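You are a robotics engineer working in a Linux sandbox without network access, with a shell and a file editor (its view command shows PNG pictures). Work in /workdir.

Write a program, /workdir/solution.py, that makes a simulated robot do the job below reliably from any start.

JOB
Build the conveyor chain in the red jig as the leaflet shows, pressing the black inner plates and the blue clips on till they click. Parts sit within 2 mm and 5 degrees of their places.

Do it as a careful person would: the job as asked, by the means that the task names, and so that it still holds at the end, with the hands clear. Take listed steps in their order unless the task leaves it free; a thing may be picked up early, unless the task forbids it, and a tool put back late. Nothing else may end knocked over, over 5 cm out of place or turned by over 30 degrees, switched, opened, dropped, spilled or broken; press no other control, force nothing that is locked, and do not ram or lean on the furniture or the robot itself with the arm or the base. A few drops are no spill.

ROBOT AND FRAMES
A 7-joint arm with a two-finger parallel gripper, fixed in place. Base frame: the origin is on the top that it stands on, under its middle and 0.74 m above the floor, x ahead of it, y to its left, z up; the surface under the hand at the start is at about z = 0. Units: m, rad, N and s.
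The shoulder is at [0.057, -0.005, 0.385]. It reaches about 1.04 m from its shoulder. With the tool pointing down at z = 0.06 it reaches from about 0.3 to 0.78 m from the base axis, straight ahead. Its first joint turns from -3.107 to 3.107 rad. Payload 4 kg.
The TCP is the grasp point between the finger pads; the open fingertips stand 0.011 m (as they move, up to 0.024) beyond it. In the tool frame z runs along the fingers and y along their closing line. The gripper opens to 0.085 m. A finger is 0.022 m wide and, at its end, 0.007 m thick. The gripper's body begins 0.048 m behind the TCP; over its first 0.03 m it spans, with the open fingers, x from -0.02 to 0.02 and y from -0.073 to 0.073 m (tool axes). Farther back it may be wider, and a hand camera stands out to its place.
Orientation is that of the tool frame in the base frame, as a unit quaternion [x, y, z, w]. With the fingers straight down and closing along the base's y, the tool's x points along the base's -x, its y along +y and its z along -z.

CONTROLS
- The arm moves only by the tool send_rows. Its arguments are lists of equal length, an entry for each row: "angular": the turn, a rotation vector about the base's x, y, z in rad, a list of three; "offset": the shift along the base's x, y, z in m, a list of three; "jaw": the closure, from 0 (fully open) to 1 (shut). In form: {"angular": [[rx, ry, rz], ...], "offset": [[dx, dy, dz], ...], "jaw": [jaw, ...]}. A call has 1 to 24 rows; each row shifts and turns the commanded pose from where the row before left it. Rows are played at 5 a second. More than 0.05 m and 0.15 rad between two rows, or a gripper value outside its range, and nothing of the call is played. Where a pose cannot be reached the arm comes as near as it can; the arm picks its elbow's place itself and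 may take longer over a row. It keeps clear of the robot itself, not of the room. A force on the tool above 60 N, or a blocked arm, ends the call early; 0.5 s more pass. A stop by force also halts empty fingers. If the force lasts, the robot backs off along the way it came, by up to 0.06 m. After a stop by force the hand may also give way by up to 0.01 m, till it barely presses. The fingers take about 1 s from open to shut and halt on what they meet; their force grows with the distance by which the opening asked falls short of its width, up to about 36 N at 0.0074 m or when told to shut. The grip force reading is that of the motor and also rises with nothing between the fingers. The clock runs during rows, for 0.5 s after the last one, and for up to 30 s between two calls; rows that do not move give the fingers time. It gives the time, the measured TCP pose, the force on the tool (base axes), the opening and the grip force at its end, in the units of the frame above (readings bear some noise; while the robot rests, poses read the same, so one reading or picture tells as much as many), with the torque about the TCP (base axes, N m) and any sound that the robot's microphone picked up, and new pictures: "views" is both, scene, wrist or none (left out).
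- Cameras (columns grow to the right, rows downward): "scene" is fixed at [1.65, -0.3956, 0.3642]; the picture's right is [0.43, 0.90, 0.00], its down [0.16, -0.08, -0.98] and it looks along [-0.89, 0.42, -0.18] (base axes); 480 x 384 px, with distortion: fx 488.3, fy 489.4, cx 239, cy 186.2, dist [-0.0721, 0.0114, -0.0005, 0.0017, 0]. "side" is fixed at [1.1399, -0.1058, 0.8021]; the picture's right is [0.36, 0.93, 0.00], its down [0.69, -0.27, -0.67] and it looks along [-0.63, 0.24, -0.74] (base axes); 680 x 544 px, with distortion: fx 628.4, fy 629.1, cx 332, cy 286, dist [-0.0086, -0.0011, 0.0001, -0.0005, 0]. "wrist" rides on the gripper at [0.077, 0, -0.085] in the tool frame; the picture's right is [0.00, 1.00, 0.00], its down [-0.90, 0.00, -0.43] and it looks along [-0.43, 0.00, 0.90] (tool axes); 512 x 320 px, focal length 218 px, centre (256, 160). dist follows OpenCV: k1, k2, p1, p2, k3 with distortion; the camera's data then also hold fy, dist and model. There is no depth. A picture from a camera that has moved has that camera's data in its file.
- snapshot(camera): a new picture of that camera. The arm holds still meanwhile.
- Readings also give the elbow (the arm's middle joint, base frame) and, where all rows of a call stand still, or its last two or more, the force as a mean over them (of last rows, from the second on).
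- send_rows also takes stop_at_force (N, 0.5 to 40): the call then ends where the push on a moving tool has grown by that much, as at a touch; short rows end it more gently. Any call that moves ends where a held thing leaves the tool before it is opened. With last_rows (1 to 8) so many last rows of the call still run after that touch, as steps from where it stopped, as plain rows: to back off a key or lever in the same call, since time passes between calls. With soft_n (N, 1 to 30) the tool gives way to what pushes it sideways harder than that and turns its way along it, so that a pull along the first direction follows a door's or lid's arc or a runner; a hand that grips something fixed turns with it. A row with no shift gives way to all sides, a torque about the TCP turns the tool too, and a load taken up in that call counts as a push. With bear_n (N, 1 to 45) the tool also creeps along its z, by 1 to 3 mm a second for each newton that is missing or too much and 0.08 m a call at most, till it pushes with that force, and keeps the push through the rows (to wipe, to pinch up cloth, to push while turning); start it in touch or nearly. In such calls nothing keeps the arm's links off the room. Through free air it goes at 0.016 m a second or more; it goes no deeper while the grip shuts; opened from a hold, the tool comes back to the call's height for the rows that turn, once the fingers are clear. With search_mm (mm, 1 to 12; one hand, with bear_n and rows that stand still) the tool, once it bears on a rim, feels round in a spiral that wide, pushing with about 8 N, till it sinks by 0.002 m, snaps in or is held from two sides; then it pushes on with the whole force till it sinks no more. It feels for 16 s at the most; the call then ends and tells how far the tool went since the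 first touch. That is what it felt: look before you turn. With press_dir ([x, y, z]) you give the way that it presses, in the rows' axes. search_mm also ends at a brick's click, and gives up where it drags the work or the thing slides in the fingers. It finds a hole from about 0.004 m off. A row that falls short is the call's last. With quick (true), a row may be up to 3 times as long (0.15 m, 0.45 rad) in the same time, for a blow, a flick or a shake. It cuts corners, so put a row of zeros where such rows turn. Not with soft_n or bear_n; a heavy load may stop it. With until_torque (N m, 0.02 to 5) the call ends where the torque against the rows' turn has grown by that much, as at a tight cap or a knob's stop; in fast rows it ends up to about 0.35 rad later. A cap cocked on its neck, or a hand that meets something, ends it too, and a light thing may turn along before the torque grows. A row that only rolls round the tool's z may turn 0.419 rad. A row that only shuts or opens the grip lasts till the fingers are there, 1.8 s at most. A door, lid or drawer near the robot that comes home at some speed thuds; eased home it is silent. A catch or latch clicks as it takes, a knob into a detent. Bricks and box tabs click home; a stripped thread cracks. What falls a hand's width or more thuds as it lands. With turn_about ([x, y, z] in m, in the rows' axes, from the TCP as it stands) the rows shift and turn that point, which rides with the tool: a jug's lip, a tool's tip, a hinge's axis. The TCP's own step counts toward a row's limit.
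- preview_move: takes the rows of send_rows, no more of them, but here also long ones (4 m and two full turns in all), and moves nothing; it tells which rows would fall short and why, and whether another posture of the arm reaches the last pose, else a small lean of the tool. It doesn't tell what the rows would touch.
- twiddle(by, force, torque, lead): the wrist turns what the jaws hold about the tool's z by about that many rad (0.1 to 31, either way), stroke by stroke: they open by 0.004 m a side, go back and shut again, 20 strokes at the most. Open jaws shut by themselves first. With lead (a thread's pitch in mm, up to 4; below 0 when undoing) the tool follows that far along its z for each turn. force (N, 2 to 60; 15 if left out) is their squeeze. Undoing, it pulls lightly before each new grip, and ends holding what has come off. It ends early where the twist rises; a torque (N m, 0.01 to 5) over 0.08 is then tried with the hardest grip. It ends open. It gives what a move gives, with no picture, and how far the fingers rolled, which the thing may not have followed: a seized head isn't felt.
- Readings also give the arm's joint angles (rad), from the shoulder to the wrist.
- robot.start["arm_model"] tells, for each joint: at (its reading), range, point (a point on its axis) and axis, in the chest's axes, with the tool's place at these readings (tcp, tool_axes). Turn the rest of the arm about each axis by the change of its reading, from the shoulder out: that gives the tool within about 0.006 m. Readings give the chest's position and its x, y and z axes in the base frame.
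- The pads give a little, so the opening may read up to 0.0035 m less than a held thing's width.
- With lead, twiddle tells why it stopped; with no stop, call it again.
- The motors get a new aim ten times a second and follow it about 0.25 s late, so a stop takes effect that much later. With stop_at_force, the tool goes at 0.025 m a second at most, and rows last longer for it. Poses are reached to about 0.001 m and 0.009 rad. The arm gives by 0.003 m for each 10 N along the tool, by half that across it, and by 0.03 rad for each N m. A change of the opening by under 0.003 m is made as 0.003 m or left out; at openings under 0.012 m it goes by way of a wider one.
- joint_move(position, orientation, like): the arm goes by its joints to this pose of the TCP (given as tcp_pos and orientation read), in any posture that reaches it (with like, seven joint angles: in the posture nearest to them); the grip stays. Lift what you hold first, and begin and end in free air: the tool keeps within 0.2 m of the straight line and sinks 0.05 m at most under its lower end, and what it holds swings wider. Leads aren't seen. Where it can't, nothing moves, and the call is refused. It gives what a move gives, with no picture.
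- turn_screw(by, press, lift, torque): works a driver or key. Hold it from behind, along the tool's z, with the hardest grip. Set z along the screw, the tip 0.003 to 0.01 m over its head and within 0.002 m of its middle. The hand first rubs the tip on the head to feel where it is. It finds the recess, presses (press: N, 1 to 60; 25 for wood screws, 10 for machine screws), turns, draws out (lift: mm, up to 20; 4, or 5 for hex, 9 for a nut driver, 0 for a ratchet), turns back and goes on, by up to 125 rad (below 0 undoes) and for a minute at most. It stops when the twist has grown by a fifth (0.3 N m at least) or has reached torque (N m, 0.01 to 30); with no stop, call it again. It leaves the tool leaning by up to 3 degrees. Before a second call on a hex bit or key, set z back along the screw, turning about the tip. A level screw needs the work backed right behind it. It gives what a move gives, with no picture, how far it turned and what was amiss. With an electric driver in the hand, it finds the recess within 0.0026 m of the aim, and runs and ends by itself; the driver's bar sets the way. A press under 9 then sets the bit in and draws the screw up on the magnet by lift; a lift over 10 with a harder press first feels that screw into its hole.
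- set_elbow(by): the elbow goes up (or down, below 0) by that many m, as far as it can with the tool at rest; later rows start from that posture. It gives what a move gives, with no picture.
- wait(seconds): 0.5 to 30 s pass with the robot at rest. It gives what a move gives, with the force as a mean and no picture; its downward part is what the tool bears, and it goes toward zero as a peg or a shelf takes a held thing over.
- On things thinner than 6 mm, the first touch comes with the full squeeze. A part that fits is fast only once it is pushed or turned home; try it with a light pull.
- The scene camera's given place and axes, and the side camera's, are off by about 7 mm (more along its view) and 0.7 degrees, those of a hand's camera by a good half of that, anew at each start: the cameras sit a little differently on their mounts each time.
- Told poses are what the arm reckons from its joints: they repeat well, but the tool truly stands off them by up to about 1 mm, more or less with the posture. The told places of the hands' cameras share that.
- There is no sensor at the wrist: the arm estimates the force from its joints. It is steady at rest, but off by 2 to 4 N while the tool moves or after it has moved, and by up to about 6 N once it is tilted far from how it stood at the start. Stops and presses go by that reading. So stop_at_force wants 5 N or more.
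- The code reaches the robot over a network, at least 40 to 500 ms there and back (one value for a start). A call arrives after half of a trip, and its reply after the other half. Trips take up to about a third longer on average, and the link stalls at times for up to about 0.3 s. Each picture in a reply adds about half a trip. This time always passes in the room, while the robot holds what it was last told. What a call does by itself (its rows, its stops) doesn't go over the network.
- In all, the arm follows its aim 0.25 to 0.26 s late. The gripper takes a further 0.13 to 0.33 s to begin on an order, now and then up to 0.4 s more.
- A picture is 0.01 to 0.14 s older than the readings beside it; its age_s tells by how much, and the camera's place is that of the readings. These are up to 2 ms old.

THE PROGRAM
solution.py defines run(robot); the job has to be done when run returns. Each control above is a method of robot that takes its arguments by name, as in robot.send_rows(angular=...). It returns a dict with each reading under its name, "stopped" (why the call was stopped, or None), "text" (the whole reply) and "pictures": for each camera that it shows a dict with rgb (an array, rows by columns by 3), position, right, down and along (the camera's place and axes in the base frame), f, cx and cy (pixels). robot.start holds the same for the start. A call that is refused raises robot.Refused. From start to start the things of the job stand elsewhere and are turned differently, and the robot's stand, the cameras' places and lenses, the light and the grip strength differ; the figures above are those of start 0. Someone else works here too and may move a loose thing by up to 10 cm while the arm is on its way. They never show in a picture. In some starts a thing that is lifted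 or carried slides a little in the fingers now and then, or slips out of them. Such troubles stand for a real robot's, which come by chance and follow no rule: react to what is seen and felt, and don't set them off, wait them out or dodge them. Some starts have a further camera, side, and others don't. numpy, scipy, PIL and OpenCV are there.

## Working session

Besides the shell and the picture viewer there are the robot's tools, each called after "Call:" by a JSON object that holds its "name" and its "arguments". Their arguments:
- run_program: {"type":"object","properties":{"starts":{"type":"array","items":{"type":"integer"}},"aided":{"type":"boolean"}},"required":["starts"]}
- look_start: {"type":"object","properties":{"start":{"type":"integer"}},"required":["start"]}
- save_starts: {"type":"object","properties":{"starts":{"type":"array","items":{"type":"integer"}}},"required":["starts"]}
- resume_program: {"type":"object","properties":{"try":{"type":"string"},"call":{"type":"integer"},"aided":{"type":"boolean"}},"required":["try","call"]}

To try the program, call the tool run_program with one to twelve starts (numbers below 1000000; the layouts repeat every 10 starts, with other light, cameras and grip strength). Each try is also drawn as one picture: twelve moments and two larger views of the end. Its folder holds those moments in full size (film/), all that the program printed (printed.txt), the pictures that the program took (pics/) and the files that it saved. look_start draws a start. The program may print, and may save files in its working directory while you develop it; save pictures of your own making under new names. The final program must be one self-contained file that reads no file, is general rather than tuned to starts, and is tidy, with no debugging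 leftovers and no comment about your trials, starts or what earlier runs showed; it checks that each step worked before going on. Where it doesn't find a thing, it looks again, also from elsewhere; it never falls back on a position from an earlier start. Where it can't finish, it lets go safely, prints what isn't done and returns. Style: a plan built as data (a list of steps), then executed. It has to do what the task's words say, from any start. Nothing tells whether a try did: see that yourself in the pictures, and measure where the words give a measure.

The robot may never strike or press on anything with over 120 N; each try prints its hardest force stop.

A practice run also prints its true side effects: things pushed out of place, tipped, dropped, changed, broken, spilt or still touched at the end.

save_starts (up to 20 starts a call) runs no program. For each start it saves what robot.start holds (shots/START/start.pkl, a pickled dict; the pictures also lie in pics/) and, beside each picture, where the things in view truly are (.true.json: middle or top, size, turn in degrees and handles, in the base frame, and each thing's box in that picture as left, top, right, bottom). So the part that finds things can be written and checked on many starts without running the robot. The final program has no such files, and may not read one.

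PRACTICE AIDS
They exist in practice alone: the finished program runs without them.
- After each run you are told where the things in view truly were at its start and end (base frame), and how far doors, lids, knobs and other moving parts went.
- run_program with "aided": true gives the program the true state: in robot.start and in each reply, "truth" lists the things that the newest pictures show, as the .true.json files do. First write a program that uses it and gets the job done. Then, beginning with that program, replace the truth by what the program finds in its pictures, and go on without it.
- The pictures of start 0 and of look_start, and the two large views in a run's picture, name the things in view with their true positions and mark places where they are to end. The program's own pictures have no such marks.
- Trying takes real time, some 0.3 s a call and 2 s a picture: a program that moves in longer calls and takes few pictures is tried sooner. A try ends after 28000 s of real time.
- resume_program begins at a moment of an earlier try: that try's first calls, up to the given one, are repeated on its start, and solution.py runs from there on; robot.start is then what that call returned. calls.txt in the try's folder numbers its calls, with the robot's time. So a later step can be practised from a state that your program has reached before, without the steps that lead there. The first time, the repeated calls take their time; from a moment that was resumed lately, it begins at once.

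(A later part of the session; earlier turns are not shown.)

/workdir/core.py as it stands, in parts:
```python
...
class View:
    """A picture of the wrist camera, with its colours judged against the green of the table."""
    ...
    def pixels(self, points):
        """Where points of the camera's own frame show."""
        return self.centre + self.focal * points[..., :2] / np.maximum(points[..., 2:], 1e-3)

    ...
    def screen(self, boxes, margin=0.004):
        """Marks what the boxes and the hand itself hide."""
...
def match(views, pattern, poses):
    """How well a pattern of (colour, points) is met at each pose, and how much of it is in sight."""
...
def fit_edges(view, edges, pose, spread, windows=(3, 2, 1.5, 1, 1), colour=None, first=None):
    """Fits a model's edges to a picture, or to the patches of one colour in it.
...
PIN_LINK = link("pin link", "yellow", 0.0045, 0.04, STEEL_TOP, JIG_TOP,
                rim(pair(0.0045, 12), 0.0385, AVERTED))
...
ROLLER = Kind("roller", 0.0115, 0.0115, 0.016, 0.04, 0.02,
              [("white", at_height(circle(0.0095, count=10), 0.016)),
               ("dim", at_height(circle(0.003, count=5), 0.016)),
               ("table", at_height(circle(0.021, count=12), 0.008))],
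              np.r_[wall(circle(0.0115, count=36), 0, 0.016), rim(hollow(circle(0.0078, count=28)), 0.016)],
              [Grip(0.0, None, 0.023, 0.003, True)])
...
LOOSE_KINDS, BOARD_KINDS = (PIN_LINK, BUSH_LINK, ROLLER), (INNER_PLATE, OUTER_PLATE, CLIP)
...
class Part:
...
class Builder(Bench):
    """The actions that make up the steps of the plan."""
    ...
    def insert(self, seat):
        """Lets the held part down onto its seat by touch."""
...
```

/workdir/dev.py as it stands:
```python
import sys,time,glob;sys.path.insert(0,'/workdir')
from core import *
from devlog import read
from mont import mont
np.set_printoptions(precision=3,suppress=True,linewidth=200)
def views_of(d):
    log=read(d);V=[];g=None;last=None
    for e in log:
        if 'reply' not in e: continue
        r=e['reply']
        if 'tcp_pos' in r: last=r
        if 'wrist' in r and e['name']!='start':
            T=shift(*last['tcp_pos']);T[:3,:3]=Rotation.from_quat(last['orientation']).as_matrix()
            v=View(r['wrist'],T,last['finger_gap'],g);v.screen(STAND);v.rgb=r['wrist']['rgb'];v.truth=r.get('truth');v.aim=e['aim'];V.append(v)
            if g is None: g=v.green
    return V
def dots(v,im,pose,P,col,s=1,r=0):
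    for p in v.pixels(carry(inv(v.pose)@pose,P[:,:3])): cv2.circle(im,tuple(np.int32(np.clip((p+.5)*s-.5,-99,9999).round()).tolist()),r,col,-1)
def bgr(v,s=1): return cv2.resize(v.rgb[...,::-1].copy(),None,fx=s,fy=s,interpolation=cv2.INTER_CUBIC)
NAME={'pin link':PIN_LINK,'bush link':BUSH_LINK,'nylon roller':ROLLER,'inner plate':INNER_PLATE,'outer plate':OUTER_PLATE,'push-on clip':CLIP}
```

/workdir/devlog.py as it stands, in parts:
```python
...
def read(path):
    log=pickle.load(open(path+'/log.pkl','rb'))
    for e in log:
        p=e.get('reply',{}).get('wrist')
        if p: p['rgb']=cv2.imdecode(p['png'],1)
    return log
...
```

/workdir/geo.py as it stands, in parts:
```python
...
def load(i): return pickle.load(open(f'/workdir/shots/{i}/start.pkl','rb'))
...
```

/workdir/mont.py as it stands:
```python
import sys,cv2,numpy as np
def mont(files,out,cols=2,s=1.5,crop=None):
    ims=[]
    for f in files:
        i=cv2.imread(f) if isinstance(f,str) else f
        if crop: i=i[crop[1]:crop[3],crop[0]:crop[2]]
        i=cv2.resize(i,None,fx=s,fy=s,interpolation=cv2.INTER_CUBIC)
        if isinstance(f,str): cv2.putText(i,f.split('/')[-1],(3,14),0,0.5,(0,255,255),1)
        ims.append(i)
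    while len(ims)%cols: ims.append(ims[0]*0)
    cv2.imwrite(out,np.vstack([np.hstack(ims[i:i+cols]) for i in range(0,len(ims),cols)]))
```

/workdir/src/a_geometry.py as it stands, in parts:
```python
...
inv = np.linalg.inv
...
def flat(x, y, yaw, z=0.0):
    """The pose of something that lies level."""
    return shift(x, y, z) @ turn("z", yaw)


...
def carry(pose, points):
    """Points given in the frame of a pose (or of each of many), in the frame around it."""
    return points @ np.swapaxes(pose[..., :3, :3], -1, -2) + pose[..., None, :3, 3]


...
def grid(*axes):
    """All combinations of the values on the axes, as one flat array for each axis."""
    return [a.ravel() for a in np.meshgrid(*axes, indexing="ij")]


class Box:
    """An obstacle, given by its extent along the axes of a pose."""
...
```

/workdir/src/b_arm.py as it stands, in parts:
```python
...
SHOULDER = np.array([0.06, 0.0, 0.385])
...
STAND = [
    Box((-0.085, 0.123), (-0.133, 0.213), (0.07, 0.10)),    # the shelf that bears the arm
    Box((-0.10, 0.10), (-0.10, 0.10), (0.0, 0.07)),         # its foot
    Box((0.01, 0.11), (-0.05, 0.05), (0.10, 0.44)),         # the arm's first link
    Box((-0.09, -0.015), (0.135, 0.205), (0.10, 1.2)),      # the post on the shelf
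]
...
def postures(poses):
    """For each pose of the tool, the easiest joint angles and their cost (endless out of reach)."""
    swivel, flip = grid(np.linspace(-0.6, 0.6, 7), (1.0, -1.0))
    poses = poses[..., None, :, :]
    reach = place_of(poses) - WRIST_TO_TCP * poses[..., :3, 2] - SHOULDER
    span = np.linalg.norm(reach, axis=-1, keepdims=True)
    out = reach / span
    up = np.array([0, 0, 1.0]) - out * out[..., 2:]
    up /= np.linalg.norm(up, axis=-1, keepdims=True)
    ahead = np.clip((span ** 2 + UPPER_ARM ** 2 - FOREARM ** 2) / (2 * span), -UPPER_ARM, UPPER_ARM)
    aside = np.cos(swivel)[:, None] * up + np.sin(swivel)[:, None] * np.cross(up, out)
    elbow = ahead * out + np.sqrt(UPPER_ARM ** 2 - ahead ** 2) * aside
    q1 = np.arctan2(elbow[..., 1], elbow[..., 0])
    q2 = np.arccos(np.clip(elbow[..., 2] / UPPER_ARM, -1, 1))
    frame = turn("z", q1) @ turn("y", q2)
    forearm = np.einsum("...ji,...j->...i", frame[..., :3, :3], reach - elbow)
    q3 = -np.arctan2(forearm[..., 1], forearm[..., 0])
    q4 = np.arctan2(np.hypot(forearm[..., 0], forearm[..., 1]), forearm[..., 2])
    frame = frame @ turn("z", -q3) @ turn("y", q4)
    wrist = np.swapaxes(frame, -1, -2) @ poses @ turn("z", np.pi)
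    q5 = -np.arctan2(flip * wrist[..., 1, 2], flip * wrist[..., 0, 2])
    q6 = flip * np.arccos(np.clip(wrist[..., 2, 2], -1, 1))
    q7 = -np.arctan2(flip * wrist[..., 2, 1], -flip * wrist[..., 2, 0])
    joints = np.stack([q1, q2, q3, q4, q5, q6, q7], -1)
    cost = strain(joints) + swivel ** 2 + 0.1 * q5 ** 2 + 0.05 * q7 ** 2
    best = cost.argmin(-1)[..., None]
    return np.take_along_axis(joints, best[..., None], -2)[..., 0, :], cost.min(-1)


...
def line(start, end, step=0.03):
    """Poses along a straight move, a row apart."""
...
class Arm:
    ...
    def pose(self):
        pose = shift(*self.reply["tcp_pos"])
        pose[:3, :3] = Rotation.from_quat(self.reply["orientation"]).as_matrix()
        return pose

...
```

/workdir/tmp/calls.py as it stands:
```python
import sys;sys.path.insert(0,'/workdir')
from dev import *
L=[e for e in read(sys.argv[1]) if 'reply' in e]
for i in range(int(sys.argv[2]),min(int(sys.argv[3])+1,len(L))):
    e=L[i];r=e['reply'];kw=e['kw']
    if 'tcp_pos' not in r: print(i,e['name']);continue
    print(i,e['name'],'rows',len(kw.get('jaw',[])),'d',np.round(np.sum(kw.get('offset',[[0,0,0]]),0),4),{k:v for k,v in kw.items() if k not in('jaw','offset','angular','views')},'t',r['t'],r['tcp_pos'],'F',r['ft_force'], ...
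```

View /workdir/tmp/a.png

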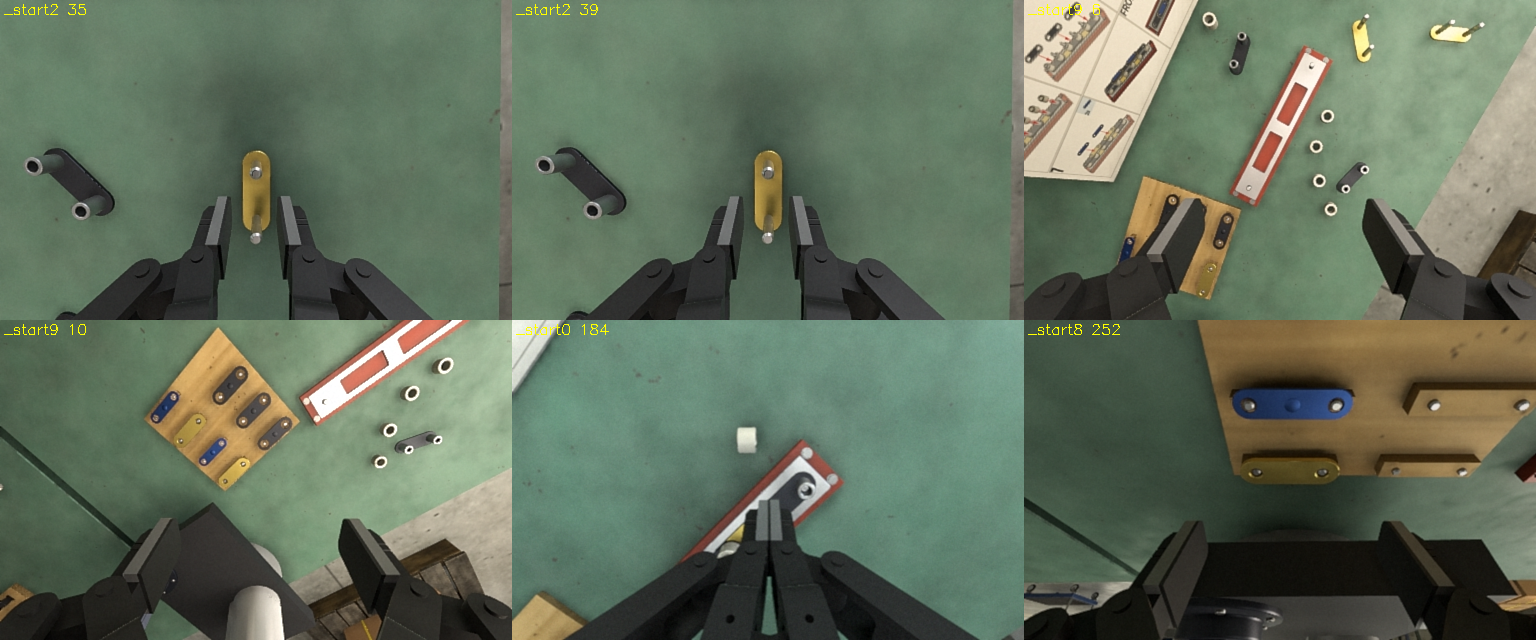

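```bash
cd /workdir && cat >> dev.py <<'E'
class Run:
    "a logged run: .calls (with replies), .notes, .b (Builder as after the survey), .view(call)"
    def __init__(s,d):
        log=read(d);s.calls=[];s.notes=[];s.d=d
        for e in log:
            if 'reply' in e: s.calls.append(e)
            else: e['call']=len(s.calls)-1;s.notes.append(e)
        class R: start=s.calls[0]['reply']
        b=s.b=Builder(R);sv=[n for n in s.notes if n['tag']=='survey']
        s.pics=[i for i,e in enumerate(s.calls) if 'wrist' in e['reply'] and i]
        b.green=None;b.green=s.view(s.pics[0]).green
        if sv:
            n=sv[0];b.jig,b.mount,b.board=n['jig'],n['mount'],n['board'];b.walls=[]
            for h,i in n['walls']: w=Box((0,1),(0,1),(0,1));w.half,w.into=h,i;b.walls.append(w)
            b.screens=STAND+b.walls[:1];b.parts=[Part(KIND[k],p) for k,p in n['parts']]
    def state(s,i):
        while 'tcp_pos' not in s.calls[i]['reply']: i-=1
        s.b.arm.reply=s.calls[i]['reply'];s.b.arm.aim=s.b.arm.pose;return s.b.arm.pose
    def view(s,i):
        while 'wrist' not in s.calls[i]['reply']: i+=1
        r=s.calls[i]['reply'];b=s.b;T=s.state(i)
        v=View(r['wrist'],T,b.arm.gap,b.green);v.pose=v.told@b.mount;v.screen(b.screens);v.rgb=r['wrist']['rgb'];v.truth=r.get('truth');v.call=i
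        return v
KIND={k.name:k for k in LOOSE_KINDS+BOARD_KINDS}
def true_pose(t):
    k=NAME[t['name']];return flat(*t['centre'][:2],np.radians(t['yaw']),t['centre'][2]-k.high/2)
def label(im,t): cv2.putText(im,str(t),(3,14),0,.5,(0,255,255));return im
E
OMP_NUM_THREADS=1 python3 - <<'E'
import sys;sys.path.insert(0,'/workdir')
from dev import *
ims=[]
for d,c in (('runs/010_start2',35),('runs/010_start9',5),('runs/010_start9',7)):
    R=Run(d);v=R.view(c)
    print(v.truth[0])
    for t in v.truth:
        if t['name']=='pin link':
            p=true_pose(t);k=PIN_LINK
            p2,sh=fit_edges(v,k.edges,p,(0.003, 0.003, 0.0005, 0, 0, 0.1),(2,1.5,1,1))
            print(d,c,t['centre'],[np.round(match([v],[g],p),2).tolist() for g in k.pattern],'share %.2f'%sh)
            px=v.pixels(carry(inv(v.pose)@p,np.array([[0,0,.004]])))[0].astype(int)
            if not(0<px[0]<512 and 0<px[1]<320): continue
            print('   rgb',v.rgb[px[1],px[0]],'green',np.exp(v.green[0]),v.green)
            im=bgr(v,4);dots(v,im,p2,k.edges,(255,0,255),4,1)
            x,y=np.clip(px*4-250,0,(2048-500,1280-500));ims.append(im[y:y+500,x:x+500])
R=Run('runs/010_start5')
n=[n for n in R.notes if n['tag']=='inhand'][0];v=R.view(n['call']);im=bgr(v,3);dots(v,im,n['pose'],PIN_LINK.edges,(255,0,255),3,1);print(n['share']);ims.append(im[350:850,520:1020])
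mont(ims,'tmp/a.png',3,1)
R=Run('runs/010_start9');print([p.pose[:2,3].round(3).tolist() for p in R.b.parts if p.kind is ROLLER])
E
```

```text
{'name': 'pin link', 'centre': [0.818, 0.119, 0.02], 'size': [0.075, 0.025, 0.04], 'yaw': 171.0, 'tilt': 0, 'foot_top_z': [0.0, 0.04]}
runs/010_start2 35 [0.818, 0.119, 0.02] [[0.8500000238418579, 1.0], [0.8600000143051147, 0.5799999833106995], [0.8199999928474426, 1.0]] share 0.82
   rgb [140 116  54] green 109.40071 [ 4.695 -0.199 -0.186]
runs/010_start2 35 [0.4, 0.235, 0.032] [[0.0, 0.0], [0.0, 0.0], [0.0, 0.0]] share 0.00
{'name': 'pin link', 'centre': [0.8, 0.035, 0.02], 'size': [0.075, 0.025, 0.04], 'yaw': 112.0, 'tilt': 0, 'foot_top_z': [0.0, 0.04]}
runs/010_start9 5 [0.8, 0.035, 0.02] [[0.20999999344348907, 1.0], [0.8600000143051147, 1.0], [0.8199999928474426, 1.0]] share 0.69
   rgb [255 252 221] green 123.68471 [ 4.818 -0.187 -0.218]
runs/010_start9 5 [0.713, 0.174, 0.02] [[0.8999999761581421, 1.0], [0.8799999952316284, 1.0], [0.8299999833106995, 1.0]] share 0.65
   rgb [255 248 159] green 123.68471 [ 4.818 -0.187 -0.218]
{'name': 'pin link', 'centre': [0.8, 0.035, 0.02], 'size': [0.075, 0.025, 0.04], 'yaw': 112.0, 'tilt': 0, 'foot_top_z': [0.0, 0.04]}
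runs/010_start9 7 [0.8, 0.035, 0.02] [[0.07999999821186066, 1.0], [0.9100000262260437, 1.0], [0.9700000286102295, 1.0]] share 0.81
   rgb [254 254 234] green 147.18925 [ 4.992 -0.181 -0.217]
runs/010_start9 7 [0.713, 0.174, 0.02] [[0.8999999761581421, 1.0], [0.9800000190734863, 1.0], [0.9800000190734863, 1.0]] share 0.86
   rgb [255 255 162] green 147.18925 [ 4.992 -0.181 -0.217]
0.39943865
[[0.805, 0.016], [0.614, 0.436], [0.84, 0.179], [0.791, 0.056], [0.448, 0.119], [0.503, 0.155], [0.409, 0.072], [0.562, 0.164]]
```

View /workdir/tmp/a.png

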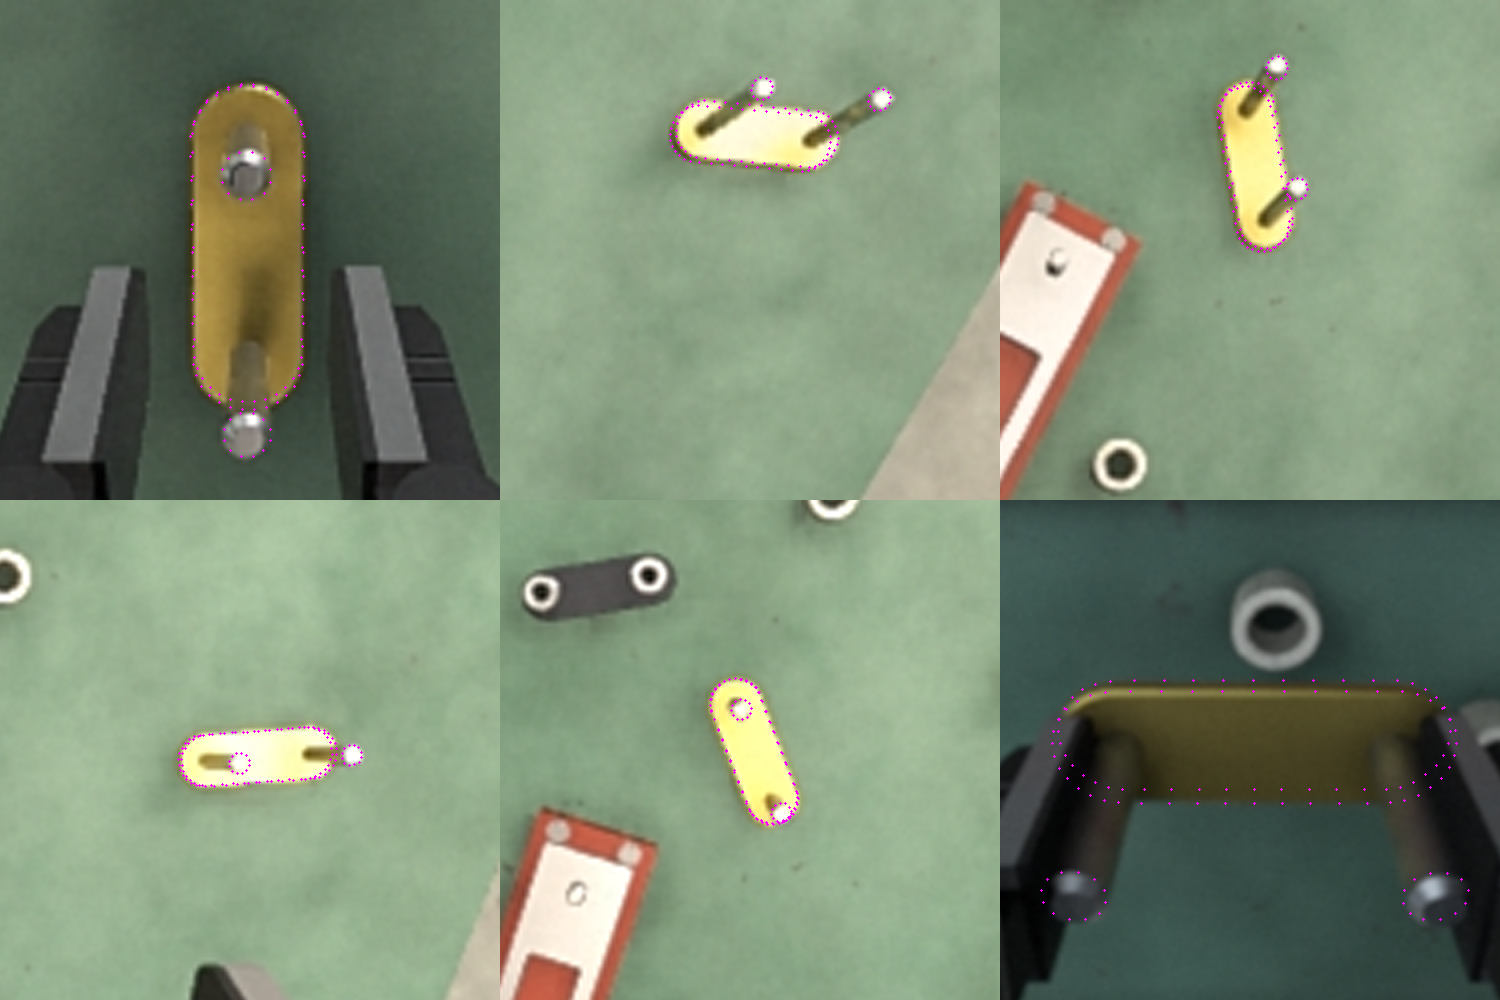

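```bash
cd /workdir && cat > tmp/stats.py <<'E'
import sys;sys.path.insert(0,'/workdir')
from dev import *
import collections,pickle
S=collections.defaultdict(list)
for d in sorted(sum([glob.glob(a) for a in sys.argv[1:]],[])):
    log=pickle.load(open(d+'/log.pkl','rb'));k=None;c=-1;tool=None
    for e in log:
        if 'reply' in e:
            c+=1
            if 'tcp_pos' in e['reply']: tool=Rotation.from_quat(e['reply']['orientation']).as_matrix()
            continue
        t=e['tag']
        if t=='inhand':
            k=e['kind'];w=tool.T@(e['pose'][:3,3]-e['prior'][:3,3])*1000;S[k,'inhand toolxyz,share'].append([*w,e['share']]);R=e['pose'][:3,:3].T@tool
            if np.abs(w).max()>2 or e['share']<.42: print(d[5:],c,k,'inhand',w.round(1),(e['d'][3:]*1000).round(0),round(e['share'],2))
        if t=='jig':
            S['all','jig'].append([*e['d'][:3]*1000,e['share']])
            if e['share']<.6: print(d[5:],c,k,'jig share',round(e['share'],2))
        if t=='touch': S[k,'touch z'].append([e['miss'][2]*1000]);last=e['miss']
        if t in('touch2','search'): print(d[5:],c,k,t,(last[:3]*1000).round(1),'->',(e['miss'][:3]*1000).round(1));last=e['miss']
        if t=='placed': S[k,'placed xyz,share,colour'].append([*e['d'][:3]*1000,e['share'],e['colour'][0]])
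        if t=='press touch': S[k,'press touch z'].append([-e['miss'][2]*1000])
        if t=='press' and e['heard']: S[k,'snap F,z'].append([e['force'][2],-e['miss'][2]*1000])
for k in sorted(S): print(k,len(S[k]),np.percentile(S[k],[0,50,100],axis=0).T.round(2 if 'share' in k[1] else 1).tolist())
E
OMP_NUM_THREADS=1 python3 tmp/stats.py 'runs/009*' 'runs/010*'; for s in 0 1 2 3 4 5 6 7 8 9; do awk '/ fit the|put aside/{n=$1} /grasp at/{if($1-n>3) printf "%s:%s(+%d) ", FILENAME,$1,$1-n}' runs/010_start$s/trace.txt | sed 's/runs.010_//g;s/.trace.txt//g'; done
```

```text
009_start0 120 roller search [ 0.5 -0.  19.2] -> [ 0.7  0.9 -0.7]
009_start0 231 inner plate search [0.1 0.3 2.3] -> [-1.  -1.  -0.7]
010_start0 146 roller touch2 [-0.7  0.3 20.1] -> [-0.3  0.2  0.5]
010_start1 73 bush link jig share 0.0
010_start1 86 bush link jig share 0.0
010_start1 102 roller touch2 [ 0.9  0.1 20.8] -> [ 0.8  0.1 20.8]
010_start1 103 roller search [ 0.8  0.1 20.8] -> [-0.9 -0.4  0.4]
010_start1 156 roller touch2 [ 0.1  0.2 18.9] -> [ 0.5 -0.1  0.1]
010_start1 272 clip touch2 [0.2 0.2 2.3] -> [ 0.2 -0.3  0.1]
010_start3 85 bush link touch2 [-0.3 -0.3  1.5] -> [-0.5 -0.3  1.4]
010_start3 166 roller touch2 [-0.3  0.6 20.6] -> [ 0.4  0.5 20. ]
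010_start3 167 roller search [ 0.4  0.5 20. ] -> [-1.7 -1.   0.1]
010_start3 199 inner plate jig share 0.46
010_start3 202 inner plate touch2 [ 0.6 -0.3  4.9] -> [ 0.7 -0.   4.9]
010_start3 203 inner plate search [ 0.7 -0.   4.9] -> [2.7 0.  1. ]
010_start4 77 pin link touch2 [-0.2  0.2  2.6] -> [-0.2  0.4  0.5]
010_start4 274 outer plate touch2 [ 1.2 -0.7  9.1] -> [ 1.3 -0.5  8.9]
010_start4 275 outer plate search [ 1.3 -0.5  8.9] -> [ 1.7 -0.  -0.3]
010_start4 301 outer plate jig share 0.0
010_start4 339 clip touch2 [ 0.7 -0.9  2.9] -> [ 0.2 -1.   2.9]
010_start4 340 clip search [ 0.2 -1.   2.9] -> [ 1.8 -0.  -0.2]
010_start5 29 pin link inhand [-0.6 -0.6  0.3] [-1.  2. -1.] 0.4
010_start5 152 roller touch2 [-0.   0.3 19.3] -> [ 0.4  0.  -0.2]
010_start5 242 outer plate touch2 [1.4 0.3 8.4] -> [ 1.7 -0.  -0.9]
010_start6 58 pin link touch2 [-0.4  1.1  1.7] -> [-0.5  1.4 -0.4]
010_start6 124 roller touch2 [ 0.1 -0.4 19.6] -> [-0.4 -0.3 -0.3]
010_start6 138 roller touch2 [ 0.4  0.3 18.9] -> [ 0.9  0.4 18.3]
010_start6 139 roller search [ 0.9  0.4 18.3] -> [ 0.6 -1.1 -0.8]
010_start6 179 roller touch2 [ 0.5  0.1 19.1] -> [ 0.5 -0.1 19. ]
010_start6 180 roller search [ 0.5 -0.1 19. ] -> [ 0.9 -1.6 -0.9]
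010_start6 194 roller touch2 [ 0.1  0.7 19.3] -> [-0.1  0.4 18.9]
010_start6 195 roller search [-0.1  0.4 18.9] -> [-1.2 -0.8 -0.7]
010_start6 207 inner plate jig share 0.45
010_start6 210 inner plate touch2 [ 0.5 -0.4  2.6] -> [ 0.3 -0.5  2.6]
010_start6 211 inner plate search [ 0.3 -0.5  2.6] -> [-1.9 -0.7 -0.7]
010_start6 232 inner plate jig share 0.53
010_start6 275 outer plate jig share 0.56
010_start6 278 outer plate touch2 [-0.  -0.3 10.7] -> [-0.1 -0.2 10.6]
010_start6 279 outer plate search [-0.1 -0.2 10.6] -> [-4.  -0.3 -0.5]
010_start6 293 outer plate touch2 [-0.8  0.5  8.3] -> [-0.9  0.8 -0.1]
010_start6 307 clip touch2 [-0.   0.3  4.3] -> [-0.1  0.4  4. ]
010_start6 308 clip search [-0.1  0.4  4. ] -> [-2.4  0.7 -0.4]
010_start6 328 clip jig share 0.54
010_start6 331 clip touch2 [-0.6 -0.3  2.5] -> [-0.5 -0.3  2.4]
010_start6 332 clip search [-0.5 -0.3  2.4] -> [-0.9  0.1 -0.6]
010_start7 94 bush link touch2 [-0.2  0.6 33.6] -> [0.1 0.2 1.1]
010_start7 108 roller touch2 [-0.1  0.5 19.8] -> [ 0.2  0.7 19.4]
010_start7 109 roller search [ 0.2  0.7 19.4] -> [-1.  -0.9 -0.1]
010_start7 162 roller touch2 [ 0.4  0.4 21.1] -> [ 0.3 -0.1  0.7]
010_start7 234 inner plate touch2 [ 0.  -0.5  2.9] -> [-0.2 -0.6  2.9]
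010_start7 235 inner plate search [-0.2 -0.6  2.9] -> [ 1.5 -0.2 -0.2]
010_start7 259 outer plate touch2 [-0.6 -0.2 10.8] -> [-0.6 -0.2 10.8]
010_start7 260 outer plate search [-0.6 -0.2 10.8] -> [ 3.   0.5 -0.5]
010_start7 306 clip touch2 [ 0.  -0.6  3.4] -> [-0.1 -0.7  3.3]
010_start7 307 clip search [-0.1 -0.7  3.3] -> [0.7 0.7 0.9]
010_start7 329 clip touch2 [0.3 0.1 2.5] -> [ 0.4 -0.3  0.4]
010_start8 55 bush link jig share 0.0
010_start8 97 roller touch2 [ 0.1  0.1 19.5] -> [ 0.3  0.2 19. ]
010_start8 98 roller search [ 0.3  0.2 19. ] -> [-1.2  0.6 -1. ]
010_start8 112 roller touch2 [-0.4 -0.1 19.5] -> [-0.2 -0.2 -0.1]
010_start8 126 roller touch2 [ 0.1  0.9 20.9] -> [ 0.   0.6 20.4]
010_start8 127 roller search [ 0.   0.6 20.4] -> [-0.3 -0.9  0.4]
010_start8 154 roller touch2 [ 0.5  0.1 19.6] -> [ 0.7  0.  -0.2]
010_start8 222 inner plate jig share 0.0
010_start8 246 outer plate touch2 [-0.3  0.3 10.7] -> [-0.1  0.4 10.6]
010_start8 247 outer plate search [-0.1  0.4 10.6] -> [-2.8  0.7 -0.8]
010_start9 32 pin link touch2 [-0.1  0.2  3.4] -> [-0.   0.3  3.2]
010_start9 33 pin link search [-0.   0.3  3.2] -> [0.1 0.6 0.1]
('all', 'jig') 140 [[-0.7, 0.0, 0.5], [-0.8, -0.1, 0.4], [-1.1, -0.2, 0.4], [0.0, 0.9, 1.0]]
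('bush link', 'inhand toolxyz,share') 27 [[-0.97, -0.24, 0.71], [-0.46, 0.21, 0.85], [-0.47, 0.01, 0.54], [0.56, 0.76, 0.86]]
('bush link', 'placed xyz,share,colour') 27 [[-0.72, -0.06, 0.61], [-0.81, -0.09, 1.22], [-0.88, -0.33, 0.36], [0.56, 0.67, 0.78], [0.81, 0.98, 0.98]]
('bush link', 'touch z') 27 [[-0.2, 0.7, 33.6]]
('clip', 'inhand toolxyz,share') 8 [[-0.92, -0.15, 0.63], [-0.0, 0.31, 0.91], [-0.3, -0.0, 0.17], [0.63, 0.78, 0.86]]
('clip', 'placed xyz,share,colour') 8 [[-1.7, -0.68, 0.11], [-0.55, -0.19, 0.4], [-1.21, -0.06, 0.46], [0.7, 0.75, 0.79], [0.96, 0.98, 0.98]]
('clip', 'press touch z') 8 [[-0.6, 0.1, 0.2]]
('clip', 'snap F,z') 8 [[13.6, 27.1, 32.6], [-1.9, -1.4, -1.2]]
('clip', 'touch z') 8 [[0.2, 2.5, 4.3]]
('inner plate', 'inhand toolxyz,share') 22 [[-1.21, -0.4, 1.8], [-0.93, 0.04, 0.97], [-0.48, 0.07, 0.78], [0.48, 0.6, 0.82]]
('inner plate', 'placed xyz,share,colour') 22 [[-1.12, -0.26, 1.46], [-0.9, -0.11, 0.75], [-1.07, -0.3, 0.33], [0.69, 0.77, 0.84], [0.89, 0.92, 0.98]]
('inner plate', 'press touch z') 22 [[-0.2, 0.3, 0.6]]
('inner plate', 'snap F,z') 22 [[12.4, 22.3, 30.5], [-1.7, -1.2, -0.9]]
('inner plate', 'touch z') 22 [[-0.4, 0.2, 4.9]]
('outer plate', 'inhand toolxyz,share') 10 [[-1.16, -0.53, 0.32], [-0.49, 0.23, 0.8], [-0.1, 0.3, 0.63], [0.42, 0.56, 0.83]]
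('outer plate', 'placed xyz,share,colour') 10 [[-1.3, -0.15, 0.87], [-0.82, -0.16, 0.61], [-0.15, 0.43, 0.74], [0.62, 0.72, 0.81], [0.85, 0.92, 0.98]]
('outer plate', 'touch z') 10 [[-0.4, 8.4, 10.8]]
('pin link', 'inhand toolxyz,share') 21 [[-1.86, -0.66, 1.21], [-0.74, 0.05, 0.72], [-0.14, 0.3, 0.54], [0.4, 0.7, 0.79]]
('pin link', 'placed xyz,share,colour') 20 [[-0.46, 0.04, 0.82], [-0.65, -0.2, 0.71], [-0.93, -0.34, 0.27], [0.58, 0.73, 0.84], [0.85, 0.91, 0.98]]
('pin link', 'touch z') 20 [[-1.2, 0.1, 3.4]]
('roller', 'inhand toolxyz,share') 53 [[-1.15, -0.05, 0.86], [-0.73, 0.2, 1.62], [-0.11, 0.26, 0.54], [0.46, 0.71, 0.89]]
('roller', 'placed xyz,share,colour') 53 [[-1.05, -0.04, 0.7], [-1.65, -0.0, 0.9], [-0.58, 0.11, 0.86], [0.51, 0.68, 0.77], [0.59, 0.9, 0.98]]
('roller', 'touch z') 53 [[-0.4, 0.5, 21.1]]
start0:33(+7) start1:24(+4) start1:40(+4) start4:36(+5) start4:67(+20) start4:287(+4) start4:294(+4) start5:255(+5) start5:265(+7) start6:39(+6) start6:65(+4) start7:272(+4) start7:283(+7) 
```

```bash
cd /workdir && OMP_NUM_THREADS=1 python3 - <<'E'
import sys;sys.path.insert(0,'/workdir')
from dev import *
import pickle
# things that moved without the hand being near
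for d in sorted(glob.glob('runs/010*')):
    log=[e for e in pickle.load(open(d+'/log.pkl','rb')) if 'reply' in e];seen=[]
    first=[(t['name'],np.array(t['centre'])) for t in log[0]['reply']['truth']]
    for i,e in enumerate(log):
        r=e['reply']
        if 'tcp_pos' in r: tcp=np.array(r['tcp_pos'])
        if 'wrist' in r:
            for t in r['truth']:
                c=np.array(t['centre'])
                if c[2]<.0205 and min(np.linalg.norm(c-p) for n,p in first+[('',np.ones(3))] if n in(t['name'],''))>.004:
                    first.append((t['name'],c))
                    if i>20: print(d[5:],i,t['name'],c,t['tilt'],'tcp',tcp.round(2))
E
sed -n 1,14p runs/010_start4/trace.txt | cut -c1-150;  sed -n 1,12p runs/010_start1/trace.txt | cut -c1-150; OMP_NUM_THREADS=1 python3 tmp/calls.py runs/010_start4 47 56 | cut -c1-120
```

```text
010_start0 29 pin link [0.412 0.053 0.02 ] 0 tcp [0.42 0.08 0.12]
010_start0 97 bush link [0.7   0.074 0.012] 0 tcp [0.7  0.07 0.08]
010_start0 184 nylon roller [0.618 0.251 0.011] 90 tcp [0.6  0.21 0.12]
010_start1 22 pin link [ 0.366 -0.249  0.02 ] 0 tcp [ 0.42 -0.32  0.09]
010_start5 253 outer plate [0.258 0.102 0.02 ] 0 tcp [0.28 0.13 0.09]
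010_start5 253 push-on clip [0.296 0.144 0.019] 0 tcp [0.28 0.13 0.09]
010_start5 253 push-on clip [0.373 0.223 0.019] 0 tcp [0.28 0.13 0.09]
010_start5 261 outer plate [0.253 0.096 0.02 ] 0 tcp [0.28 0.12 0.09]
010_start5 261 push-on clip [0.29  0.138 0.019] 0 tcp [0.28 0.12 0.09]
010_start5 261 push-on clip [0.365 0.219 0.019] 0 tcp [0.28 0.12 0.09]
010_start6 49 pin link [0.701 0.295 0.02 ] 0 tcp [0.7  0.3  0.09]
010_start6 63 bush link [0.584 0.329 0.012] 0 tcp [0.5  0.33 0.08]
010_start6 101 bush link [0.7   0.326 0.012] 0 tcp [0.7  0.33 0.08]
010_start7 45 pin link [0.66  0.125 0.02 ] 0 tcp [0.66 0.13 0.08]
010_start7 279 outer plate [0.16  0.161 0.002] 180 tcp [0.15 0.26 0.12]
 31    64  survey pin 2 bush3 roll6 inne3 oute2 clip2
 31    64 fit the pin link at -50 mm
 36    80  grasp at [0.771, -0.414, -0.0] cost 0.9 grip 0 pitch 0.4 direct 1 q=[-0.7, 1.3, -0.6, 0.8, 0.9, 0.9, -0.7] ideal=[-0.5, 1.3, -0.0, 0.8, 0.2
 42    93    inhand share=0.46 kind=pin link d=[0.2, 0.3, -0.2, -1.0, -1.7, 2.1]
 42    93    jig d=[-0.2, -0.6, -0.4, 0.0, 0.0, -0.7] share=0.92
 44   100    touch touched=True miss=[0.4, 0.7, 0.3, -1.0, 1.0, -4.0]
 47   104    placed d=[0.3, 0.1, -0.2, -0.0, 0.0, 13.0] share=0.58 colour=(0.96,1.00)
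 47   104 fit the pin link at +50 mm
 67   143  grasp at [0.686, -0.214, -0.0] cost 0.3 grip 0 pitch -0.0 direct 1 q=[-0.6, 1.3, -0.9, 0.9, 1.0, 1.2, 0.6] ideal=[-0.3, 1.2, -0.0, 0.9, 0.0
 74   160    inhand share=0.79 kind=pin link d=[-0.7, 0.4, -0.2, -9.9, -4.7, -0.8]
 74   160    jig d=[0.3, -0.0, -1.1, -0.0, 0.0, 0.1] share=0.97
 76   166    touch touched=True miss=[-0.2, 0.2, 2.6, 1.7, -3.1, -1.6]
 77   167    touch2 miss=[-0.2, 0.4, 0.5, 3.6, -3.8, -3.4]
 80   172    placed d=[0.5, 0.3, -0.4, 0.0, -0.0, 1.6] share=0.73 colour=(0.86,1.00)
 20    47  survey pin 2 bush3 roll6 inne3 oute2 clip2
 20    47 fit the pin link at -50 mm
 24    57  grasp at [0.127, -0.265, -0.0] cost 0.2 grip 0 pitch -0.2 direct 1 q=[-1.0, 0.8, 0.5, 2.2, -0.7, 0.5, 0.6] ideal=[-1.4, 0.7, -0.0, 2.2, -0.
 31    76    inhand share=0.64 kind=pin link d=[0.0, 0.8, -0.2, -11.6, -4.7, -5.0]
 31    76    jig d=[-0.1, 0.3, -0.0, 0.0, 0.0, 0.0] share=0.93
 33    83    touch touched=True miss=[0.1, 0.3, 0.2, 2.5, 1.9, 3.6]
 36    88    placed d=[-0.0, -0.2, -0.1, 0.0, 0.0, 3.6] share=0.60 colour=(0.92,1.00)
 36    88 fit the pin link at +50 mm
 40    98  grasp at [0.366, -0.25, -0.0] cost 0.2 grip 0 pitch -0.0 direct 1 q=[-0.3, 0.8, 0.5, 2.1, -0.8, 0.5, 0.2] ideal=[-0.7, 0.8, 0.0, 2.0, -0.0,
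 47   116    inhand share=0.71 kind=pin link d=[-0.1, 1.8, 0.0, -7.3, 2.3, -10.3]
 47   116    jig d=[0.2, -0.1, -0.2, 0.0, -0.0, 0.5] share=0.96
 49   123    touch touched=True miss=[-0.8, 1.0, 0.1, -2.4, 2.0, 0.5]
47 snapshot
48 send_rows rows 20 d [-0.063 -0.094  0.087] {} t 108.5 [0.3896, -0.2072, 0.1791] F [-0.3, -0.5, 0.8] gap 0.0677 0.0 q 
49 snapshot
50 send_rows rows 10 d [ 0.11   0.135 -0.006] {} t 111.5 [0.4989, -0.0711, 0.173] F [-2.0, 0.8, 0.2] gap 0.0677 0.1 q   
51 snapshot
52 send_rows rows 13 d [ 0.01  -0.259  0.   ] {} t 115.0 [0.5091, -0.3304, 0.1734] F [-1.5, -0.1, 0.8] gap 0.0677 0.1 q 
53 snapshot
54 send_rows rows 16 d [ 0.177  0.117 -0.089] {} t 119.8 [0.6854, -0.2141, 0.0834] F [-1.3, -0.9, 0.1] gap 0.0769 0.0 q 
55 snapshot
56 send_rows rows 14 d [-0.052  0.018  0.089] {} t 123.5 [0.6335, -0.1962, 0.1732] F [-0.1, 0.2, 0.0] gap 0.0769 0.2 q  
```

```bash
cd /workdir && OMP_NUM_THREADS=1 python3 - <<'E'
import sys;sys.path.insert(0,'/workdir')
from dev import *
import pickle
import matplotlib;matplotlib.use('Agg');import matplotlib.pyplot as plt
f,ax=plt.subplots(4,2,figsize=(15,9));ax=ax.ravel()
for a,s in zip(ax,(0,1,3,4,5,6,7,8)):
    L=[e['reply'] for e in pickle.load(open('runs/010_start%d/log.pkl'%s,'rb')) if 'reply' in e and 'tcp_pos' in e['reply']]
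    q=np.array([r['joint angles'] for r in L]);t=[r['t'] for r in L]
    for j in (0,2,4,5,6): a.plot(t,q[:,j],label='q%d'%(j+1),lw=1)
    a.set_title(str(s),y=.85);a.grid()
ax[0].legend();plt.tight_layout();plt.savefig('tmp/a.png',dpi=90)
E
ls shots/8/pics shots/18/pics; python3 -c "
from mont import mont
mont(['shots/%d/pics/000_scene.png'%i for i in (3,13,8,18)],'tmp/b.png',4,0.8)"
```

```text
shots/18/pics:
000_scene.json
000_scene.png
000_scene.true.json
000_side.json
000_side.png
000_side.true.json
000_wrist.json
000_wrist.png
000_wrist.true.json

shots/8/pics:
000_scene.json
000_scene.png
000_scene.true.json
000_side.json
000_side.png
000_side.true.json
000_wrist.json
000_wrist.png
000_wrist.true.jsonTraceback (most recent call last):
  File "<stdin>", line 4, in <module>
ModuleNotFoundError: No module named 'matplotlib'
```

View /workdir/tmp/a.png

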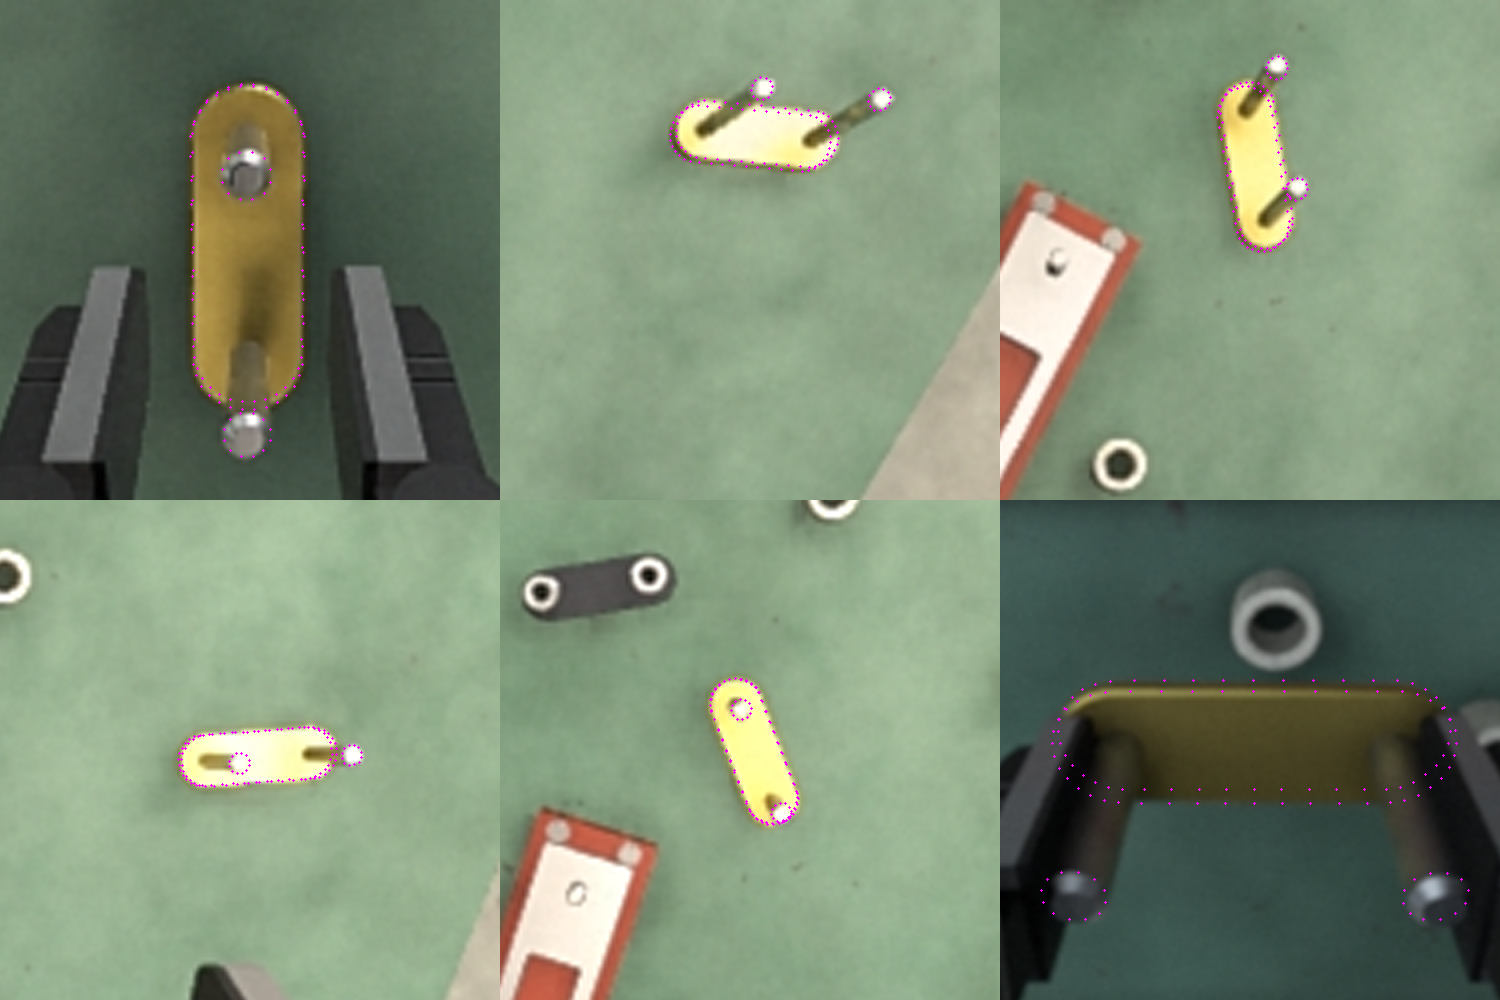

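View /workdir/tmp/b.png

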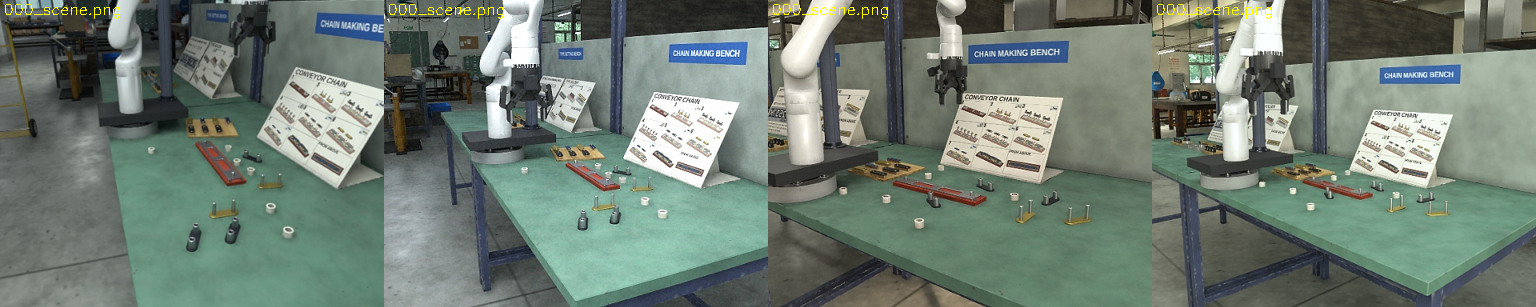

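```bash
cd /workdir && cat > tmp/joints.py <<'E'
import sys;sys.path.insert(0,'/workdir')
from dev import *
import pickle
ims=[]
for d in sys.argv[1:]:
    L=[e['reply'] for e in pickle.load(open(d+'/log.pkl','rb')) if 'reply' in e and 'tcp_pos' in e['reply']]
    q=np.array([r['joint angles'] for r in L]);t=np.array([r['t'] for r in L]);im=np.full((190,760,3),255,np.uint8)
    for y in range(-3,4): cv2.line(im,(0,95-30*y),(760,95-30*y),(200,200,200) if y else (0,0,0))
    for j,c in ((0,(0,0,0)),(2,(0,0,255)),(4,(255,0,0)),(5,(0,160,0))): cv2.polylines(im,[np.int32(np.c_[t*.95,95-30*q[:,j]])],False,c)
    cv2.putText(im,d[5:]+' q1 black q3 red q5 blue q6 green',(3,180),0,.45,(0,0,0));ims.append(im)
    E=np.array([r['elbow'] for r in L]);s=np.linspace(0,1,20)[:,None,None];P=SHOULDER*(1-s)+E*s
    D=np.linalg.norm(P[...,:2]-(-.052,.17),axis=-1).min(0);i=D.argmin();print(d[5:],'post dist %.3f'%D[i],q[i].round(2),E[i],'q4 %.2f..%.2f'%(q[:,3].min(),q[:,3].max()))
mont(ims,'tmp/a.png',2,1)
E
OMP_NUM_THREADS=1 python3 tmp/joints.py runs/010_start{0,1,3,4,5,6,7,8}; OMP_NUM_THREADS=1 python3 tmp/calls.py runs/010_start8 251 255 q | cut -c1-200
```

```text
010_start0 post dist 0.176 [ 1.14  0.49 -0.29  2.14  0.22  0.63 -0.23] [0.148 0.177 0.757] q4 0.36..2.32
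010_start1 post dist 0.204 [-0.2   0.52  0.49  1.49 -0.26  1.19 -2.41] [ 0.267 -0.048  0.748] q4 0.41..2.29
010_start3 post dist 0.129 [ 1.49  1.05  0.89  1.79 -0.61  0.82 -1.56] [0.097 0.365 0.591] q4 0.43..2.33
010_start4 post dist 0.204 [-0.26  0.56 -0.81  1.84  0.49  0.95  2.37] [ 0.269 -0.063  0.745] q4 0.56..2.27
010_start5 post dist 0.201 [-0.35 -0.01 -0.49  2.15 -0.01  0.95  0.02] [ 0.05  -0.003  0.806] q4 0.46..2.24
010_start6 post dist 0.169 [ 1.2   1.02  0.77  1.7  -0.46  0.74 -1.49] [0.199 0.334 0.6  ] q4 0.41..2.26
010_start7 post dist 0.161 [ 1.26  1.12  0.88  1.54 -0.56  0.9  -1.5 ] [0.184 0.36  0.565] q4 0.36..2.40
010_start8 post dist 0.045 [ 1.95  0.75  0.33  2.05 -0.37  0.81  0.19] [-0.042  0.269  0.692] q4 0.43..2.36
251 send_rows rows 17 d [-0.308  0.025 -0.008] {} t 519.5 [-0.0046, 0.2608, 0.0945] F [-0.6, -1.1, -1.1] gap 0.0847 0.1 q [ 2.   0.8  0.3  2.1 -0.4  0.7  0.2]   
252 snapshot
253 send_rows rows 3 d [ 0.    -0.007 -0.017] {} t 520.9 [-0.0039, 0.2531, 0.0772] F [-0.1, -0.3, 0.1] gap 0.0847 0.0 q [ 1.9  0.8  0.3  2.1 -0.5  0.7  0.3]   
254 send_rows rows 16 d [-0.001 -0.017 -0.042] {'stop_at_force': 8.0} t 524.7 [-0.0038, 0.2362, 0.0353] F [-0.7, -0.1, 0.3] gap 0.0847 0.2 q [ 1.9  0.9  0.2  2.1 -0.5  0.5  0.3]   
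255 send_rows rows 3 d [0. 0. 0.] {} t 527.0 [-0.0051, 0.2367, 0.0384] F [-2.8, 1.8, 6.5] gap 0.0727 28.9 q [ 1.9  0.9  0.2  2.1 -0.5  0.5  0.3]   
```

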